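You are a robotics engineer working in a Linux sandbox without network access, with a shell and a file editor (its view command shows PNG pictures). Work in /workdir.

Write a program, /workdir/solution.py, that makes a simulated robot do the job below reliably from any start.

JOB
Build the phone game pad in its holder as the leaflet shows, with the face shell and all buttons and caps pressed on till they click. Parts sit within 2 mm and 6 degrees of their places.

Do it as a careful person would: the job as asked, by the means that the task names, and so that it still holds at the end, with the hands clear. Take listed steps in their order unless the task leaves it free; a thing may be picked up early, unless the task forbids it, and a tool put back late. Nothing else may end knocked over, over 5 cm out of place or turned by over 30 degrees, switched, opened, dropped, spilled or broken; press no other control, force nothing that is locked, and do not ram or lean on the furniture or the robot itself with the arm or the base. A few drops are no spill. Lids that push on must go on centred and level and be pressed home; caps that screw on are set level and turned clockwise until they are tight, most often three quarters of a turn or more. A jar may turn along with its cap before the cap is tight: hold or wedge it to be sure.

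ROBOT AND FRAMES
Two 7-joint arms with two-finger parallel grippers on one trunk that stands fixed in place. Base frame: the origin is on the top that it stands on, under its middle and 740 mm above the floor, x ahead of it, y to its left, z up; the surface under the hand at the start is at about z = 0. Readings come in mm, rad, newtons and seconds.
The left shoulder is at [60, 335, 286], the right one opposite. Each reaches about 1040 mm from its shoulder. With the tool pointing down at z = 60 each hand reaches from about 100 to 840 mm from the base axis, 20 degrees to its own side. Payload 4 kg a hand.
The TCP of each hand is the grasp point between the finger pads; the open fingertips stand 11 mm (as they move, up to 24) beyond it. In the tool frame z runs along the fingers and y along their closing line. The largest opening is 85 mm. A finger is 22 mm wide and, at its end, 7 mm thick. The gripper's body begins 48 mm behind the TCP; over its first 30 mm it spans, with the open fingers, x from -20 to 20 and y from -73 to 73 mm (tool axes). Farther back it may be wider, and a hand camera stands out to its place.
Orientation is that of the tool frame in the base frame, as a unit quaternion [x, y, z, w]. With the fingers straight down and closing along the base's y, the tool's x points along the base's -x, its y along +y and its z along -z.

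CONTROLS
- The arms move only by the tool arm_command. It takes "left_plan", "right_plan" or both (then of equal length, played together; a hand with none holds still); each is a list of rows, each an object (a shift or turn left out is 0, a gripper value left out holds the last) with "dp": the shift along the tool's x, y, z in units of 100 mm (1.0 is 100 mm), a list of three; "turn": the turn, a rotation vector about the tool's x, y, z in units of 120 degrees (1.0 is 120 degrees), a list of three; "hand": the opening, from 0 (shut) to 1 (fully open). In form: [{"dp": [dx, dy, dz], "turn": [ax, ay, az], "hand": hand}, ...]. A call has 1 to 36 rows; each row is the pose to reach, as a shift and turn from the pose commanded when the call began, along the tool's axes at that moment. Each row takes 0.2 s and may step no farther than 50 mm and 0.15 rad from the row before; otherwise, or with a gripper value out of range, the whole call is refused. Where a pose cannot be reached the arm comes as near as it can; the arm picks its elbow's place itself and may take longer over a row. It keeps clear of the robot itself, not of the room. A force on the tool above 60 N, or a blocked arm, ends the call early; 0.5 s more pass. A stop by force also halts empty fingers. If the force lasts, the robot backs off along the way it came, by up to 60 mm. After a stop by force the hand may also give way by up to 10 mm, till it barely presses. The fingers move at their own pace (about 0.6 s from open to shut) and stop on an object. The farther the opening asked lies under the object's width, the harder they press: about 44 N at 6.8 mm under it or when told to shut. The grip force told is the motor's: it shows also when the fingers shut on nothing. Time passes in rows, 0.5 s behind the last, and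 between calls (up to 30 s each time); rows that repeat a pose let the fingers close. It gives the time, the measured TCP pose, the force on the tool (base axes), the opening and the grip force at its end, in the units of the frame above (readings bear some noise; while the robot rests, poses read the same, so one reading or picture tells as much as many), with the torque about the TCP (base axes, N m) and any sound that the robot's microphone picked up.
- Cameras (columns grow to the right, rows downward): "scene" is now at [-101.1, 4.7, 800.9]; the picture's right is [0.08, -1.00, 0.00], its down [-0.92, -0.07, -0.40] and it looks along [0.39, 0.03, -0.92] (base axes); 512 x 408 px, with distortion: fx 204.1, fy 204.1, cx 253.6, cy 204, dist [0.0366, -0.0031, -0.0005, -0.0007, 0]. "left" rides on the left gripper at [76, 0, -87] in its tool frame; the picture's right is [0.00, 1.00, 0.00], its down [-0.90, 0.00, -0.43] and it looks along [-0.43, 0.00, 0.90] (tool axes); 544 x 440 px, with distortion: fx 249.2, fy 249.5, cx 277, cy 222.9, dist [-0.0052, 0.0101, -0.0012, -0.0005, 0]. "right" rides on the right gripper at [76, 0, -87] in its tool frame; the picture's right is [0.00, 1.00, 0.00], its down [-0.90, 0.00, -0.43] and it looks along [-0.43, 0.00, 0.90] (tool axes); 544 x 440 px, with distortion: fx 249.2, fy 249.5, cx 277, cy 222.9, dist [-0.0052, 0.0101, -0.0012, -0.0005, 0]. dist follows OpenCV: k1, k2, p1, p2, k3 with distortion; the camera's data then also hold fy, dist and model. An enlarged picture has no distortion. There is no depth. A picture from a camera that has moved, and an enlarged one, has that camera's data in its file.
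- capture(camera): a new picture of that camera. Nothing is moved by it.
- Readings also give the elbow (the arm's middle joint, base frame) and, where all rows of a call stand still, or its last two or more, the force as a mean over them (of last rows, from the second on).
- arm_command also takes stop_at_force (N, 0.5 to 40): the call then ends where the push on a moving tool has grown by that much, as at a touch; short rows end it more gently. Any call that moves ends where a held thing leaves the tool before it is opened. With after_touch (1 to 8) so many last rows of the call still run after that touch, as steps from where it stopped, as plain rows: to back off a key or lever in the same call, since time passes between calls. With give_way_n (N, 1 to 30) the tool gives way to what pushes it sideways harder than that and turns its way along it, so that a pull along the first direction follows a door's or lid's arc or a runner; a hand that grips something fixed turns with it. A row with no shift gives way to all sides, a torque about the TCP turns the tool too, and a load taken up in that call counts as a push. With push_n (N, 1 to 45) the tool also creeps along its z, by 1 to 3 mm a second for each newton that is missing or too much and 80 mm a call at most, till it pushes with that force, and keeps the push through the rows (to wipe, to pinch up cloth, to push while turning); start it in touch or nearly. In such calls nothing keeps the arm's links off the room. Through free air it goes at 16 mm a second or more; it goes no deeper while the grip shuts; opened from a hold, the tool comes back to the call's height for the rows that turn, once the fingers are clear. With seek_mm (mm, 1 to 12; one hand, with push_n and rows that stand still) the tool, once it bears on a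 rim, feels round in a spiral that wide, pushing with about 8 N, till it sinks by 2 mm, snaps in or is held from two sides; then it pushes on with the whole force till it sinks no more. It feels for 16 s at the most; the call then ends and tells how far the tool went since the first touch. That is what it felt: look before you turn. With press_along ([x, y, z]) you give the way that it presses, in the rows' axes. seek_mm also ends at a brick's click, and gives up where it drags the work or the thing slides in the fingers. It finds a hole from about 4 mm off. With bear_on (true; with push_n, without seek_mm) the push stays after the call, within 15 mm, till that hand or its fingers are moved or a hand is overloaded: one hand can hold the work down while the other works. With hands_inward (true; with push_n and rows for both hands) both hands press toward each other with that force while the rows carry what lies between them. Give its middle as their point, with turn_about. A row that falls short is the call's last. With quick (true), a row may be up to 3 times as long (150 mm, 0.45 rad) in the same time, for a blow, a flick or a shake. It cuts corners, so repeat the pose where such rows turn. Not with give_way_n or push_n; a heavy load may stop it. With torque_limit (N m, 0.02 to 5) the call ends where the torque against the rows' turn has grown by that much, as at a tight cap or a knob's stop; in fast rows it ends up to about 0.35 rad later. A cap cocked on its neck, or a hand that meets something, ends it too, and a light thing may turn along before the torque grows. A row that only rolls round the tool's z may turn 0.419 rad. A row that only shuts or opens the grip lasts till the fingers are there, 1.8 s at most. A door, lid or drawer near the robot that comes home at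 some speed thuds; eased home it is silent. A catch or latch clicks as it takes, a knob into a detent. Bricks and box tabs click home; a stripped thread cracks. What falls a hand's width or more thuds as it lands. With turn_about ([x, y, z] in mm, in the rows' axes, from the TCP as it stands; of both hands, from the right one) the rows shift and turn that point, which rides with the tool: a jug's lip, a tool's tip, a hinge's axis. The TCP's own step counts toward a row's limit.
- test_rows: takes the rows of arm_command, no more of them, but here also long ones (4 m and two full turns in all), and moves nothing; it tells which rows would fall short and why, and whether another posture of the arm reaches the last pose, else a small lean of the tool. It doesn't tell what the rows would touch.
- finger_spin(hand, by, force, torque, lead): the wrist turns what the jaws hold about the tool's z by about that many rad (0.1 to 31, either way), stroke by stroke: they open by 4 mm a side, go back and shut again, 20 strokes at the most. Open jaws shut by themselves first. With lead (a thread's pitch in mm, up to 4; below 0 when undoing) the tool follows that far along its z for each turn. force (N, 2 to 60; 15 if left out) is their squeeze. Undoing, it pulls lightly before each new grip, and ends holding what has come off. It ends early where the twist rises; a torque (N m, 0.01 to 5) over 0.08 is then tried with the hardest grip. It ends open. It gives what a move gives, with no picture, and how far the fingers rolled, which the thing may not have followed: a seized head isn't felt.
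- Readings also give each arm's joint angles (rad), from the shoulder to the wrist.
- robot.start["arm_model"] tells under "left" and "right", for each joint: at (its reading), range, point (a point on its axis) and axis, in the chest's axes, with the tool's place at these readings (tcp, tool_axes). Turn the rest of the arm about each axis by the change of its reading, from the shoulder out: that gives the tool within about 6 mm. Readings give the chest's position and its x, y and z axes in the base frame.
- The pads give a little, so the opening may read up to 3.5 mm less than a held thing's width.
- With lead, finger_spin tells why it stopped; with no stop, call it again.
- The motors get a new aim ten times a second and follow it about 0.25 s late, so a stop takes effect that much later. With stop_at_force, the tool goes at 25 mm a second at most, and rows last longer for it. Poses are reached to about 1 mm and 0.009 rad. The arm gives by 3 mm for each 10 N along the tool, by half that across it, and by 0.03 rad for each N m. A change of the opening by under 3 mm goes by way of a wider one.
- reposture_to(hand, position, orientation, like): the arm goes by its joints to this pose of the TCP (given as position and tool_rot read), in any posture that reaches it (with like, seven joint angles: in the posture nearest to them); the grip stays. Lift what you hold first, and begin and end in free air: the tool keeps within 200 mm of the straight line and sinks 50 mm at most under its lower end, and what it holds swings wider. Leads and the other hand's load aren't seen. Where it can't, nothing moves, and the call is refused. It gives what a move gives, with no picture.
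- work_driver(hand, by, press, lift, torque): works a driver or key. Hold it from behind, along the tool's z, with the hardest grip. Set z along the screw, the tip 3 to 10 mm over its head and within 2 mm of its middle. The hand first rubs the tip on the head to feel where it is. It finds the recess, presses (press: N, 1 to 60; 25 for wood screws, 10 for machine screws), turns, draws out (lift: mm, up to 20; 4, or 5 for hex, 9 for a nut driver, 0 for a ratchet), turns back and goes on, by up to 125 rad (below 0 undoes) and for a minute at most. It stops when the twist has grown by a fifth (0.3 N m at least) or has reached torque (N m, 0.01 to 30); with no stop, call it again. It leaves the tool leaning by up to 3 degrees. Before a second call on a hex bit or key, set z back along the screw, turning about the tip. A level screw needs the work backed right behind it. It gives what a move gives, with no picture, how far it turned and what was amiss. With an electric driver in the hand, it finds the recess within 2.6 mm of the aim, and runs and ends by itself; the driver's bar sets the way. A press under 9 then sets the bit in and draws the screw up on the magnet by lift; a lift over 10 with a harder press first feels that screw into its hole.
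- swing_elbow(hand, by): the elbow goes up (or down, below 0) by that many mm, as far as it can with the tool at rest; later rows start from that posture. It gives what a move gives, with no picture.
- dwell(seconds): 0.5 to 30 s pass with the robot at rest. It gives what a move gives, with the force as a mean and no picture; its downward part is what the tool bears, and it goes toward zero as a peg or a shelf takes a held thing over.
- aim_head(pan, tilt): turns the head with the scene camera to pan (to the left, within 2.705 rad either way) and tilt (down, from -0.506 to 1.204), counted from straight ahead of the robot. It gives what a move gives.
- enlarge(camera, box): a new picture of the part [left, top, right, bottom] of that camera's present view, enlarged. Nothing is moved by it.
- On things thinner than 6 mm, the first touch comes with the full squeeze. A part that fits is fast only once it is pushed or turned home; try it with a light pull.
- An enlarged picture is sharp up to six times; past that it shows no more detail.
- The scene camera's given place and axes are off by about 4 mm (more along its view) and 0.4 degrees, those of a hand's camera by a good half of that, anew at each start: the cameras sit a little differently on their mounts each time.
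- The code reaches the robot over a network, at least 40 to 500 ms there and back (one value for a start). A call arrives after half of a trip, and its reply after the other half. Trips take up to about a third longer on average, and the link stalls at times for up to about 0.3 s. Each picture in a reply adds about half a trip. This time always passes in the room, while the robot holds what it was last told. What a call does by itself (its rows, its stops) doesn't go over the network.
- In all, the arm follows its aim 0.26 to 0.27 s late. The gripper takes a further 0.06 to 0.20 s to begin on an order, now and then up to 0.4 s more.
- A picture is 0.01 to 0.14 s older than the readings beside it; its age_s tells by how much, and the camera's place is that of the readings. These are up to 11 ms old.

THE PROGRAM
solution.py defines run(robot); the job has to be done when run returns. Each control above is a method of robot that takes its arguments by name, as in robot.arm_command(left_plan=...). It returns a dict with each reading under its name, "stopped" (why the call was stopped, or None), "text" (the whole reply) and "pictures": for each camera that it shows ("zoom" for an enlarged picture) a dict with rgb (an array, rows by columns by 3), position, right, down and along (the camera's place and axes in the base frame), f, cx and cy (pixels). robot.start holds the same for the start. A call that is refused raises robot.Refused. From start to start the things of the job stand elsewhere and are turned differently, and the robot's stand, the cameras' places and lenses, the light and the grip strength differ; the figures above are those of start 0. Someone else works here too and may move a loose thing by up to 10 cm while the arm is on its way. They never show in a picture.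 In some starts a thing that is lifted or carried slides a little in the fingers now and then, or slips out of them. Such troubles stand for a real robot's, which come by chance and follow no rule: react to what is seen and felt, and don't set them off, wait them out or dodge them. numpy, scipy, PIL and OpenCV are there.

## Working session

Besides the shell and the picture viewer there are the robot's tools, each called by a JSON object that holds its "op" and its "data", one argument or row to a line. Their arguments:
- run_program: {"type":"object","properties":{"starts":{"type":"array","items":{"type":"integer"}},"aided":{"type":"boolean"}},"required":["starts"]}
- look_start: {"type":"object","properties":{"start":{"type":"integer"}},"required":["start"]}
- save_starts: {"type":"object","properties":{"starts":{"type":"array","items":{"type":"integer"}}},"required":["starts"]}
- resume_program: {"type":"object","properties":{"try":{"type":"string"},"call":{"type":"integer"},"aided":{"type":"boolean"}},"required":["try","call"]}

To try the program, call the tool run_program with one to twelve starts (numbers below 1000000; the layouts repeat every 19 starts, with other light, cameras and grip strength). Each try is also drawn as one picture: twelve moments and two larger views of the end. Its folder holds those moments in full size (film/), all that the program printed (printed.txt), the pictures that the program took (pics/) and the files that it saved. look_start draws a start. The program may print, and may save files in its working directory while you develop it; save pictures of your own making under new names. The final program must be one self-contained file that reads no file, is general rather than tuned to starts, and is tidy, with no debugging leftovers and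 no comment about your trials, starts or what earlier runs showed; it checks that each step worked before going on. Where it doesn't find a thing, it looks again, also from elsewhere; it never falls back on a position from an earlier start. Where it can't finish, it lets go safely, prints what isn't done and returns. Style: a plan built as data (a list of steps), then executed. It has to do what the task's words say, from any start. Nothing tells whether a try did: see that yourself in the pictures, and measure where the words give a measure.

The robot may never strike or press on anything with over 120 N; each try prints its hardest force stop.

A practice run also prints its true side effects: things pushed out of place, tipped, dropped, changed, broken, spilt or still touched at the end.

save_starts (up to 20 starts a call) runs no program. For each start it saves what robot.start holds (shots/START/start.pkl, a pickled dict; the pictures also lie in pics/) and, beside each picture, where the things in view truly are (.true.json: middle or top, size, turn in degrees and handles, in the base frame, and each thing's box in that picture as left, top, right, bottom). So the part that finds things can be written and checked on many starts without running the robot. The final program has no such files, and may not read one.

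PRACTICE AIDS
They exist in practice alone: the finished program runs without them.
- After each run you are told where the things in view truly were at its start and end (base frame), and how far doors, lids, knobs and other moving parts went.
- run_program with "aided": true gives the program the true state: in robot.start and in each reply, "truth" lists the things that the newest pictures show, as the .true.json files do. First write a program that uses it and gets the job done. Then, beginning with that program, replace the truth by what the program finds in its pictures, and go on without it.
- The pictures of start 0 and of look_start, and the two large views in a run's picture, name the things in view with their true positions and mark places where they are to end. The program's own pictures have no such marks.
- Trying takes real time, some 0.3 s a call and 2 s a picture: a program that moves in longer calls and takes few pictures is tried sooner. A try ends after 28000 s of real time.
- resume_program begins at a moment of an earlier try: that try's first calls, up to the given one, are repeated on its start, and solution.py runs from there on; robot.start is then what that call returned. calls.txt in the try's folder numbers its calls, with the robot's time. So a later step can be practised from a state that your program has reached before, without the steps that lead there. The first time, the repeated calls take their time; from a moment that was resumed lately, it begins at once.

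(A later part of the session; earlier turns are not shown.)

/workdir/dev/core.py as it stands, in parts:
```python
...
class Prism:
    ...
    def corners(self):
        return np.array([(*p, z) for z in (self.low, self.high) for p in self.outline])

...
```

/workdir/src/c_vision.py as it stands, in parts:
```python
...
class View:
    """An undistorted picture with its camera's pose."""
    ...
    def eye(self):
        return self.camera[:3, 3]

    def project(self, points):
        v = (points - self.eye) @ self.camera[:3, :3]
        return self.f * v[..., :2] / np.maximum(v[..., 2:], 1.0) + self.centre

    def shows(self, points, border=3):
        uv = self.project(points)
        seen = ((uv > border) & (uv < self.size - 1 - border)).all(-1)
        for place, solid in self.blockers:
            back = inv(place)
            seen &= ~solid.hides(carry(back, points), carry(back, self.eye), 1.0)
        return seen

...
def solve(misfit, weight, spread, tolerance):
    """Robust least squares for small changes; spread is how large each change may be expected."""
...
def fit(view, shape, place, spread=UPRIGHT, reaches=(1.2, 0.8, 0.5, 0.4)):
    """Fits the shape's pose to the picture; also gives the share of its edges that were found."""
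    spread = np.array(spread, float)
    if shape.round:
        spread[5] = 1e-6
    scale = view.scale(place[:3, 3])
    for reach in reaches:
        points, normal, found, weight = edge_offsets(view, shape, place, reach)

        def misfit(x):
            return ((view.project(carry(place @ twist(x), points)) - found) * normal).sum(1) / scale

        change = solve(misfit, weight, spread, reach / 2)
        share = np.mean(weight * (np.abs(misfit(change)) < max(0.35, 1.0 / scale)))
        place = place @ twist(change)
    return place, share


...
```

```bash
cd /workdir; cat > src/a_head.py <<'E'
"""Builds the phone game pad in its holder, step by step as the leaflet shows.

Lengths are in mm and angles in rad; poses are 4 x 4 matrices in the base frame.
A part's frame has its origin in the middle of its underside. In the built pad, x runs
toward the play buttons and y away from the thumb sticks.
"""
from collections import Counter, namedtuple
from copy import copy
from dataclasses import dataclass, field
from functools import lru_cache
from itertools import product

import cv2
import numpy as np
from scipy import ndimage
from scipy.spatial.transform import Rotation

PI = np.pi


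class Trouble(Exception):
    """Something did not go as it should."""


# ---------------------------------------------------------------- geometry

def pose(x=0.0, y=0.0, z=0.0, yaw=0.0):
    c, s = np.cos(yaw), np.sin(yaw)
    return np.array([[c, -s, 0, x], [s, c, 0, y], [0, 0, 1, z], [0, 0, 0, 1.0]])


def twist(v):
    """The pose made of the shift v[:3] and the rotation vector v[3:]."""
    m = np.eye(4)
    m[:3, 3] = v[:3]
    m[:3, :3] = cv2.Rodrigues(np.array(v[3:6], float))[0]
    return m


def untwist(m):
    return np.r_[m[:3, 3], Rotation.from_matrix(m[:3, :3]).as_rotvec()]


def inv(m):
    return np.linalg.inv(m)


def carry(m, points):
    return np.asarray(points, float) @ m[:3, :3].T + m[:3, 3]


def yaw_of(m):
    return np.arctan2(m[1, 0], m[0, 0])


def wrap(angle, period=2 * PI):
    return (angle + period / 2) % period - period / 2


def norm(v):
    return np.linalg.norm(v, axis=-1)


def apart(a, b):
    """The level distance of two poses."""
    return norm(a[:2, 3] - b[:2, 3])


def rounded(length, width, radius=0.0, x=0.0, y=0.0):
    """The outline of a rectangle with round corners, anticlockwise."""
    points = []
    for k, (sx, sy) in enumerate(((1, 1), (-1, 1), (-1, -1), (1, -1))):
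        for a in np.linspace(0, PI / 2, 7 if radius > 1.5 else 2) + k * PI / 2:
            points.append((x + sx * (length / 2 - radius) + radius * np.cos(a),
                           y + sy * (width / 2 - radius) + radius * np.sin(a)))
    points = np.array(points)
    return points[norm(points - np.roll(points, 1, 0)) > 1e-6]


def circle(radius, x=0.0, y=0.0, corners=24):
    a = np.arange(corners) * 2 * PI / corners
    return np.c_[x + radius * np.cos(a), y + radius * np.sin(a)]


class Prism:
    """A solid over a convex outline, from one height to another."""

    def __init__(self, outline, low, high):
        self.outline, self.low, self.high = outline, low, high
        side = np.roll(outline, -1, 0) - outline
        out = np.c_[side[:, 1], -side[:, 0], np.zeros(len(side))] / norm(side)[:, None]
        self.normals = np.r_[out, [[0, 0, 1], [0, 0, -1]]]
        self.offsets = np.r_[(out[:, :2] * outline).sum(1), high, -low]
        self.corners = np.array([(*p, z) for z in (low, high) for p in outline])
        self.bounds = self.corners.min(0), self.corners.max(0)

    def at(self, place):
        """The same solid, moved to a pose."""
        moved = copy(self)
        moved.normals = self.normals @ place[:3, :3].T
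        moved.offsets = self.offsets + moved.normals @ place[:3, 3]
        moved.corners = carry(place, self.corners)
        moved.bounds = moved.corners.min(0), moved.corners.max(0)
        return moved

    def distance(self, points):
        """About how far the points lie outside."""
        d = points @ self.normals.T - self.offsets
        side, end = d[..., :-2].max(-1), d[..., -2:].max(-1)
        return np.where((side > 0) & (end > 0), np.hypot(side, end), np.maximum(side, end))

    def hides(self, points, eye, margin=-0.15):
        """Whether the solid, grown by the margin, stands between the points and the eye."""
        depth = self.offsets + margin - points @ self.normals.T
        rate = (eye - points) @ self.normals.T
        t = depth / np.where(np.abs(rate) < 1e-9, 1e-9, rate)
        enter = np.where(rate < -1e-9, t, 0).max(1)
        leave = np.where(rate >= -1e-9, t, 1).min(1)
        return enter < leave


def box(x0, x1, y0, y1, z0, z1):
    return Prism(np.array([(x0, y0), (x1, y0), (x1, y1), (x0, y1)], float), z0, z1)


def rod(a, b, radius, beyond=0.0):
    """A round bar from a to b that reaches a little beyond both."""
    a, b = np.array(a, float), np.array(b, float)
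    along = (b - a) / norm(b - a)
    side = np.cross(along, np.eye(3)[np.abs(along).argmin()])
    side /= norm(side)
    place = np.eye(4)
    place[:3] = np.c_[side, np.cross(along, side), along, a]
    return Prism(circle(radius * 1.02, corners=12), -beyond, norm(b - a) + beyond).at(place)


def clearance(points, solids, enough):
    """The least distance of the points from the solids, up to as much as is enough."""
    low, high = points.min(0) - enough, points.max(0) + enough
    near = [s for s in solids if (s.bounds[0] < high).all() and (s.bounds[1] > low).all()]
    return min([enough] + [s.distance(points).min() for s in near])


def rim(outline, z, facing=0, closed=True, gap=1.5):
    """Sample points along an edge, as rows of place (3), direction (3) and facing (1).

    Facing 1 marks an edge that is seen only from outside the outline, -1 only from inside.
    """
    ends = np.r_[outline, outline[:1]] if closed else np.asarray(outline, float)
    way = np.r_[0, np.cumsum(norm(np.diff(ends, axis=0)))]
    count = max(int(way[-1] / gap), 2)
    s = (np.arange(count) + 0.5) * way[-1] / count
    k = np.searchsorted(way, s) - 1
    along = (ends[k + 1] - ends[k]) / (way[k + 1] - way[k])[:, None]
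    place = ends[k] + along * (s - way[k])[:, None]
    return np.c_[place, np.full(count, z), along, np.zeros(count), np.full(count, facing)]


def line(x0, y0, x1, y1, z, facing=0, gap=1.5):
    return rim([(x0, y0), (x1, y1)], z, facing, False, gap)


def mirrored(edge):
    """The edge with its three mirror images about the x and y axes."""
    return np.vstack([edge * [sx, sy, 1, sy, sx, 1, 1] for sx in (1, -1) for sy in (1, -1)])


E
cat > src/b_parts.py <<'E'
# ---------------------------------------------------------------- the parts

# A tint is a colour against the mat's, in logarithms: brightness, then red and blue less green.
WHITE, SILVER, GREY = (0.48, 0.10, 0.05), (0.31, 0.09, 0.07), (-0.07, 0.09, 0.11)
SLATE, BLACK, GREEN = (-0.40, 0.10, 0.11), (-0.70, 0.11, 0.08), (-0.27, -0.50, -0.27)
ORANGE, BRASS, RED = (-0.05, 0.63, -0.65), (0.05, 0.33, -0.80), (-0.65, 1.10, 0.0)
BLUE = (0.40, -0.15, 0.15)


@dataclass(eq=False)
class Shape:
    """A kind of thing: what it looks like and how the fingers can take it."""
    name: str
    solids: list
    edges: list
    patches: list                 # tints, each with points that have it; the main one first
    period: float = 2 * PI        # the turn that maps it on itself; 0 if it is round
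    spans: tuple = ()             # its width along its y and, if it can be taken so, along its x
    tip: float = 0.0              # the height of the fingertips over its underside in a grip
    rest: float = 0.0             # the height of the stand that it comes on
    opaque: list = None           # the solids that can hide its edges

    def __post_init__(self):
        self.groups = self.edges
        self.edges = np.vstack(self.edges)
        self.opaque = self.solids if self.opaque is None else self.opaque
        self.height = max(s.high for s in self.solids)
        self.radius = max(norm(s.outline).max() for s in self.solids)

    def at(self, place):
        return [s.at(place) for s in self.solids]


def spots(outline, z):
    return np.c_[outline, np.full(len(outline), z)]


def block(name, length, width, radius, height, tint, tip):
    outline = rounded(length, width, radius)
    gap = np.clip(length / 25, 0.5, 1)
    edges = [rim(outline, height - 0.4, 0, gap=gap), rim(outline, 0.5, 1, gap=gap)]
    return Shape(name, [Prism(outline, 0, height)], edges, [(tint, spots(outline[::2] * 0.5, height))],
                 PI if length > width else 0, (width, length), tip)


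def holder_shape():
    plate = rounded(200, 110, 7)
    walls = [Prism(rounded(45, 4.7, 0, x, y), 12, 17.6) for x in (-52.7, 52.7) for y in (-32.9, 32.9)]
    walls += [Prism(rounded(4.7, 61, 0, x, 0), 12, 17.6) for x in (-72.9, 72.9)]
    edges = [rim(plate, 12, -1, gap=4),
             *[mirrored(line(74, 35.3, 31, 35.3, z, facing)) for z, facing in ((17.6, -1), (12, 1))],
             *[mirrored(line(75.25, 0, 75.25, 34, z, facing)) for z, facing in ((17.6, -1), (12, 1))]]
    patches = [(SLATE, spots(rounded(176, 88, 9), 12)), (ORANGE, mirrored(line(35, 33, 70, 33, 17, gap=8))[:, :3])]
    return Shape('holder', [Prism(plate, 0, 12), *walls], edges, patches, PI, opaque=walls)


def lower_shape():
    outline = rounded(139.6, 59.6, 19.8)
    posts = [Prism(circle(3, x, y), 2, 12) for x in (-29, 29) for y in (-22, 22)]
    pins = [Prism(circle(2, x, -22), 12, 17) for x in (-29, 29)]
    edges = [rim(outline, 10.4, -1, gap=2.5), rim(rounded(140, 60, 20), 0.3, 1, gap=2.5),
             rim(rounded(136, 56, 18), 2, -1, gap=2.5),
             mirrored(line(21.4, 0, 21.4, 14, 2, -1)), mirrored(line(22.9, 0, 22.9, 15, 4.4, -1)),
             mirrored(line(21, 14.4, 12, 14.4, 2, -1)), mirrored(line(22, 15.9, 12, 15.9, 4.4, -1)),
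             mirrored(line(50, 12.4, 39, 12.4, 2, -1)), mirrored(line(52, 13.9, 37, 13.9, 4.4, -1)),
             np.vstack([rim(p.outline, 12, 0, gap=1) for p in posts])]
    return Shape('lower shell', [Prism(outline, 0, 12), *pins], edges, [(GREY, spots(rounded(116, 16, 8), 2))],
                 spans=(60,), tip=2.5, opaque=posts + pins)


def board_shape():
    outline = rounded(135, 55, 18)
    switches = [Prism(rounded(13.5, 5.5, 0, x, y), 1.6, 6.6) for x, y in ((-34, 22.5), (0, 14), (34, 22.5))]
    edges = [rim(outline, 1.5, -1, gap=2.5), rim(outline, 0, 1, gap=2.5),
             *[rim(s.outline, 6.6, 0, gap=1) for s in switches],
             *[rim(circle(2.6, x, -22), 1.6, 0, gap=1) for x in (-29, 29)],
             *[rim(circle(2.4, x, -2), 4, 0, gap=1) for x in (-46, 46)]]
    return Shape('circuit board', [Prism(outline, 0, 1.6), *switches], edges,
                 [(GREEN, spots(rounded(126, 44, 16), 1.6))], spans=(55,), tip=-1.0, rest=11, opaque=switches)


def face_shape():
    holes = [rounded(23.2, 7.2, 2.5, -34, 22.4), rounded(23.2, 7.2, 2.5, 34, 22.4), rounded(14.8, 8.8, 4.3, 0, 13.9),
             circle(6, -16.4, -12), circle(6, 16.4, -12), circle(6.4, -45.8, -2)]
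    buttons = [(34.4, -2), (46, 9.6), (57.6, -2), (46, -13.6)]
    outline = rounded(140, 60, 20)
    edges = [rim(outline, 16, 0, gap=2.5), *[rim(h, 15.8, 1) for h in holes], *[rim(h, 13.4, -1) for h in holes],
             *[rim(circle(7.1, *b), 16.4) for b in buttons]]
    patches = [(WHITE, spots([(x, 4) for x in range(-30, 21, 5)] + [(x, -25) for x in range(-45, 46, 15)], 16))]
    return Shape('face shell', [Prism(outline, 0, 16.4)], edges, patches, spans=(60,), tip=5.0, opaque=[])


def motor_shape():
    base, clamp = Prism(rounded(12, 24, 0.8), 0, 2.5), Prism(rounded(12, 8, 0.8, 0, -4), 0, 9.7)
    body = Prism(rounded(8, 22.5, 0), 2.5, 9)
    edges = [rim(base.outline, 0.4, 1, gap=0.7), rim(base.outline, 2.2, -1, gap=0.7), rim(clamp.outline, 9.4, 0, gap=0.7)]
    patches = [(BLACK, spots(rounded(7, 4, 1, 0, -4), 9.7)), (BRASS, spots(rounded(4, 2, 0.5, 0, 8), 8))]
    return Shape('rumble motor', [base, clamp, body], edges, patches, spans=(23, 12), tip=3.2)


def stick_shape():
    body = Prism(rounded(15.7, 15.7, 0.6), 0, 8)
    edges = [rim(body.outline, 7.8, 0, gap=0.7), rim(body.outline, 0.4, 1, gap=0.7), rim(circle(5.5), 8, 0, gap=0.7)]
    patches = [(SILVER, spots(rounded(12.5, 12.5, 0.8), 8)), (ORANGE, spots(circle(3.8, corners=8), 8))]
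    return Shape('stick module', [body, Prism(circle(2), 8, 16)], edges, patches, PI / 2, (16, 16), 3.5)


def rubber_shape():
    edges = [rim(circle(16.5, corners=48), z, facing, gap=1) for z, facing in ((5, 0), (0, 1))]
    return Shape('contact rubber', [Prism(circle(16.5), 0, 5)], edges + [rim(circle(2.7), 5, 0, gap=0.7)],
                 [(BLUE, spots(circle(10, corners=8), 5))], 0, (33,), 1.3, rest=11)


def cap_shape():
    edges = [rim(circle(9, corners=48), z, facing, gap=0.7) for z, facing in ((14.2, -1), (7, 1))]
    return Shape('thumb cap', [Prism(circle(9), 7, 14.6), Prism(circle(4.5), 0, 7)], edges,
                 [(BLACK, spots(circle(6, corners=8), 14.6))], 0, (18,), 8.0)


def cross_shape():
    arms = [Prism(rounded(25, 8, 1), 9, 14.6), Prism(rounded(8, 25, 1), 9, 14.6)]
    edges = []
    for z, facing in ((14.35, -1), (9, 1)):
        both = np.vstack([rim(arm.outline, z, facing, gap=0.7) for arm in arms])
        edges.append(both[np.abs(both[:, :2]).max(1) > 4.5])
    return Shape('direction cross', [*arms, Prism(circle(6), 0, 9)], edges,
                 [(BLACK, spots(circle(9, corners=4), 14.6))], PI / 2, (25, 25), 9.0)


HOLDER, LOWER, BOARD, FACE = holder_shape(), lower_shape(), board_shape(), face_shape()
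MOTOR, STICK, RUBBER, CAP, CROSS = motor_shape(), stick_shape(), rubber_shape(), cap_shape(), cross_shape()
BATTERY = block('battery', 41.7, 27.7, 2, 8, WHITE, 2.8)
BAR = block('shoulder bar', 22, 6, 2, 12, ORANGE, 7.0)
HOME = block('home button', 14, 8, 3.9, 11, RED, 6.0)
TEAL = block('teal button', 10, 10, 5, 12, (0.13, -0.85, 0.03), 7.0)
PURPLE = block('purple button', 10, 10, 5, 12, (-0.48, 0.54, 0.80), 7.0)
YELLOW = block('yellow button', 10, 10, 5, 12, (0.30, 0.28, -1.25), 7.0)
PINK = block('pink button', 10, 10, 5, 12, (0.0, 0.52, 0.27), 7.0)


E
cat > src/d_robot.py <<'E'
# ---------------------------------------------------------------- the robot

DOWN = np.diag([1.0, -1.0, -1.0, 1.0])
WIDEST = 85.0
MAST = [Prism(circle(52), 0, 70), box(-60, 62, -33, 33, 0, 135), rod((0, 0, 130), (-210, 0, 750), 24)]


def fingertip(width):
    """How far the fingertips stand beyond the TCP at this opening."""
    return min(23.8, np.sqrt(58.5 ** 2 - (width / 2 - 5) ** 2) - 34.2)


def skin(solid, gap):
    """Points all over the surface of a box."""
    axes = [np.linspace(a, b, int(np.ceil((b - a) / gap)) + 1) for a, b in zip(*solid.bounds)]
    points = np.stack(np.meshgrid(*axes), -1).reshape(-1, 3)
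    return points[solid.distance(points) > -0.01]


Hand = namedtuple('Hand', 'solids fingers body')


@lru_cache(None)
def hand_model(width):
    """The hand at an opening, in the tool's frame: its solids, and points on fingers and body."""
    tip, half = fingertip(width), width / 2
    knuckle = 58 + 15 * width / WIDEST
    fingers = [box(-11, 11, y, y + 7.3, tip - 36, tip) for y in (half, -half - 7.3)]
    links = [box(-14, 14, y, y + 24, -48, tip - 34) for y in (half, -half - 24)]
    body = [box(-20, 20, -knuckle, knuckle, -78, -42), box(-36, 36, -50, 50, -145, -78)]
    camera = [box(40, 92, -56, 56, -108, -74), box(36, 92, -25, 25, -150, -108)]
    return Hand(fingers + links + body, np.vstack([skin(s, 3) for s in fingers]),
                np.vstack([skin(s, 14) for s in links + body + camera]))


class Arm:
    """One arm with its hand and camera: what it can reach, and its moves."""

    def __init__(self, rig, side):
        self.rig, self.side = rig, side
        start = rig.robot.start
        model, chest = start['arm_model'][side], np.array(start['chest position'])
        self.zero, self.limits = np.array(model['at']), np.array(model['range'])
        self.pivots, self.axes = model['point'] + chest, model['axis'] / norm(model['axis'])[:, None]
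        self.flange = np.eye(4)
        self.flange[:3] = np.c_[np.transpose(model['tool_axes']), model['tcp'] + chest]
        self.base = self.pivots[0, :2]
        self.outward = np.sign(self.base[1])
        self.lens = View(start['pictures'][side])
        self.mount = inv(self.tool) @ self.lens.told
        self.correction = np.eye(4)
        self.holder = None

    def read(self, name):
        return np.array(self.rig.readings[self.side + '_' + name], float)

    @property
    def tool(self):
        place = np.eye(4)
        place[:3] = np.c_[Rotation.from_quat(self.read('tool_rot')).as_matrix(), self.read('position')]
        return place

    @property
    def joints(self):
        return self.read('joint angles')

    @property
    def width(self):
        return float(np.clip(self.read('grip_width'), 0, WIDEST))

    def forward(self, joints):
        """The tool's pose, and the joints' pivots and axes, in a posture."""
        place, pivots, axes = np.eye(4), [], []
        for pivot, axis, angle in zip(self.pivots, self.axes, joints - self.zero):
            pivots.append(carry(place, pivot))
            axes.append(place[:3, :3] @ axis)
            turn = twist([0, 0, 0, *axis * angle])
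            turn[:3, 3] = pivot - carry(turn, pivot)
            place = place @ turn
        return place @ self.flange, np.array(pivots), np.array(axes)

    def posture(self, target):
        """The joint angles that reach a pose with the elbow up, or None."""
        out = carry(target, [0, 0, -310]) - [*self.base, self.pivots[1, 2]]
        if not 235 < norm(out) < 725:
            return None
        bearing = np.arctan2(out[1], out[0])
        sense = -self.outward
        joints = np.array([sense * bearing, 0.4, 0, 1.9, 0, 0.9, sense * wrap(yaw_of(target) - bearing)])
        for _ in range(25):
            tool, pivots, axes = self.forward(joints)
            error = np.r_[(target - tool)[:3, 3] / 300, untwist(target @ inv(tool))[3:], -joints[2]]
            if np.abs(error).max() < 3e-4:
                joints[6] = wrap(joints[6])
                inside = (joints > self.limits[:, 0] + 0.02) & (joints < self.limits[:, 1] - 0.02)
                return joints if inside.all() and abs(joints[6]) < 2.9 else None
            slope = np.r_[np.cross(axes, tool[:3, 3] - pivots).T / 300, axes.T, np.eye(7)[2:3]]
            change = np.linalg.solve(slope.T @ slope + 1e-5 * np.eye(7), slope.T @ error)
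            joints += change / max(1, np.abs(change).max() / 0.5)
        return None

    def bones(self, joints):
        """The links from the base to the hand, as their two ends and a radius."""
        tool, pivots, _ = self.forward(joints)
        shoulder = np.r_[self.base, pivots[1, 2]]
        return [(shoulder * [1, 1, 0], shoulder, 48), (shoulder, pivots[3], 56), (pivots[3], pivots[5], 52),
                (pivots[5], carry(tool, [0, 0, -145]), 48)]

    def solids(self):
        """The arm and its hand as they stand."""
        links = [rod(a, b, radius, 0.9 * radius) for a, b, radius in self.bones(self.joints)]
        return links + [s.at(self.tool) for s in hand_model(round(self.width)).solids]

    def send(self, poses, width=None, **options):
        """Runs one call through the poses; tells why it ended early, if it did."""
        back = inv(self.tool)
        rows = [{'dp': (v[:3] / 100).tolist(), 'turn': (v[3:] / np.radians(120)).tolist()}
                for v in (untwist(back @ p) for p in poses)]
        if width is not None:
            rows[0]['hand'] = float(np.clip(width / WIDEST, 0, 1))
        reply = self.rig.call('arm_command', **{self.side + '_plan': rows}, **options)
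        if any('out of reach' in key for key in reply):
            raise Trouble('the %s arm falls short' % self.side)
        return reply['stopped']

    def way(self, target, step):
        """The poses on the straight way to a target."""
        change = untwist(inv(self.tool) @ target)
        count = int(np.clip(np.ceil(max(norm(change[:3]) / step, norm(change[3:]) / 0.1)), 1, 36))
        return [self.tool @ twist(change * (k + 1) / count) for k in range(count)]

    def move(self, target, step=20, width=None):
        stopped = self.send(self.way(target, step), width)
        if stopped:
            raise Trouble('the %s arm stopped: %s' % (self.side, stopped))

    def settle(self, target, within=0.2):
        """Moves to a pose and corrects the level error that is left."""
        for _ in range(5):
            self.move(target)
            if apart(self.tool, target) < within:
                break

    def feel(self, target, force, step=3):
        """Moves toward a pose till the push has grown by the force; tells whether it has."""
        return bool(self.send(self.way(target, step), stop_at_force=force))

    def open_to(self, width):
        self.send([self.tool], width)

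    def swing(self, joints, target):
        """Goes by the joints to a posture and its pose."""
        reply = self.rig.call('reposture_to', hand=self.side, position=target[:3, 3].tolist(), like=joints.tolist(),
                              orientation=Rotation.from_matrix(target[:3, :3]).as_quat().tolist())
        if reply['stopped']:
            raise Trouble('the %s arm stopped: %s' % (self.side, reply['stopped']))

    def sight(self, tool):
        """The view that the camera would have with the tool at a pose."""
        view = copy(self.lens)
        view.camera = tool @ self.mount @ self.correction
        view.blockers = [s.at(tool) for s in hand_model(round(self.width)).solids]
        return view

    def look(self, points):
        """An enlarged picture of these points."""
        sight = self.sight(self.tool)
        view = View(self.rig.enlarge(self.side, sight, points), self.correction)
        view.blockers = sight.blockers
        return view


class Rig:
    """The whole robot, with its newest readings."""

    def __init__(self, robot):
        self.robot, self.readings = robot, dict(robot.start)
        self.arms = [Arm(self, 'left'), Arm(self, 'right')]
        self.heard = []

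    def call(self, name, **arguments):
        try:
            reply = getattr(self.robot, name)(**arguments)
        except self.robot.Refused as refusal:
            raise Trouble('%s was refused: %s' % (name, refusal))
        self.readings.update(reply)
        return reply

    def other(self, arm):
        return self.arms[arm is self.arms[0]]

    def enlarge(self, camera, view, points):
        """The enlarged picture of that part of a camera's view in which the points lie."""
        uv = np.clip(view.project(points), 0, view.size)
        zoom = np.clip(((uv.max(0) - uv.min(0) + 12) / view.size).max(), 1 / 6, 1)
        half = view.size * zoom / 2
        middle = np.clip((uv.min(0) + uv.max(0)) / 2, half, view.size - half)
        frame = [int(round(v)) for v in (*middle - half, *middle + half)]
        return self.call('enlarge', camera=camera, box=frame)['pictures']['zoom']


E
python3 - <<'E'
import re
s=open('/workdir/src/c_vision.py').read()
s=s.replace("""        for place, solid in self.blockers:
            back = inv(place)
            seen &= ~solid.hides(carry(back, points), carry(back, self.eye), 1.0)
""","""        for solid in self.blockers:
            seen &= ~solid.hides(points, self.eye, 1.0)
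""").replace("if shape.round:","if not shape.period:")
s=s.rstrip()+"\n\n\n"
open('/workdir/src/c_vision.py','w').write(s)
E
head -5 src/c_vision.py; python3 - <<'E'
import pickle
s=pickle.load(open('/workdir/shots/0/start.pkl','rb'))
print(s.keys()); print({k:(v if k!='rgb' else 0) for k,v in s['pictures']['left'].items()})
E
grep -n "enlarge" runs/009_start0/calls.txt | head -3
```

```text
# ---------------------------------------------------------------- seeing

class View:
dict_keys(['stopped', 'text', 'clock', 'left_position', 'left_tool_rot', 'left_ft_force', 'left_wrist_torque', 'left_grip_width', 'left_finger_force', 'left_joint angles', 'left_elbow', 'right_position', 'right_tool_rot', 'right_ft_force', 'right_wrist_torque', 'right_grip_width', 'right_finger_force', 'right_joint angles', 'right_elbow', 'chest position', 'chest axes', 'head pan, tilt', 'pictures', 'arm_model'])
{'position': array([354.7, 164.1, 421.4]), 'right': array([-1.8e-03,  1.0e+00,  1.0e-04]), 'down': array([0.9028, 0.0015, 0.4302]), 'along': array([ 0.4302,  0.001 , -0.9028]), 'f': 249.2, 'cx': 277.0, 'cy': 222.9, 'fy': 249.5, 'dist': array([-0.0052,  0.0101, -0.0012, -0.0005,  0.    ]), 'model': 'radial', 'age_s': 0.051, 'rgb': 0}
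3:3 18.1 s enlarge
4:4 18.3 s enlarge
5:5 18.4 s enlarge
```

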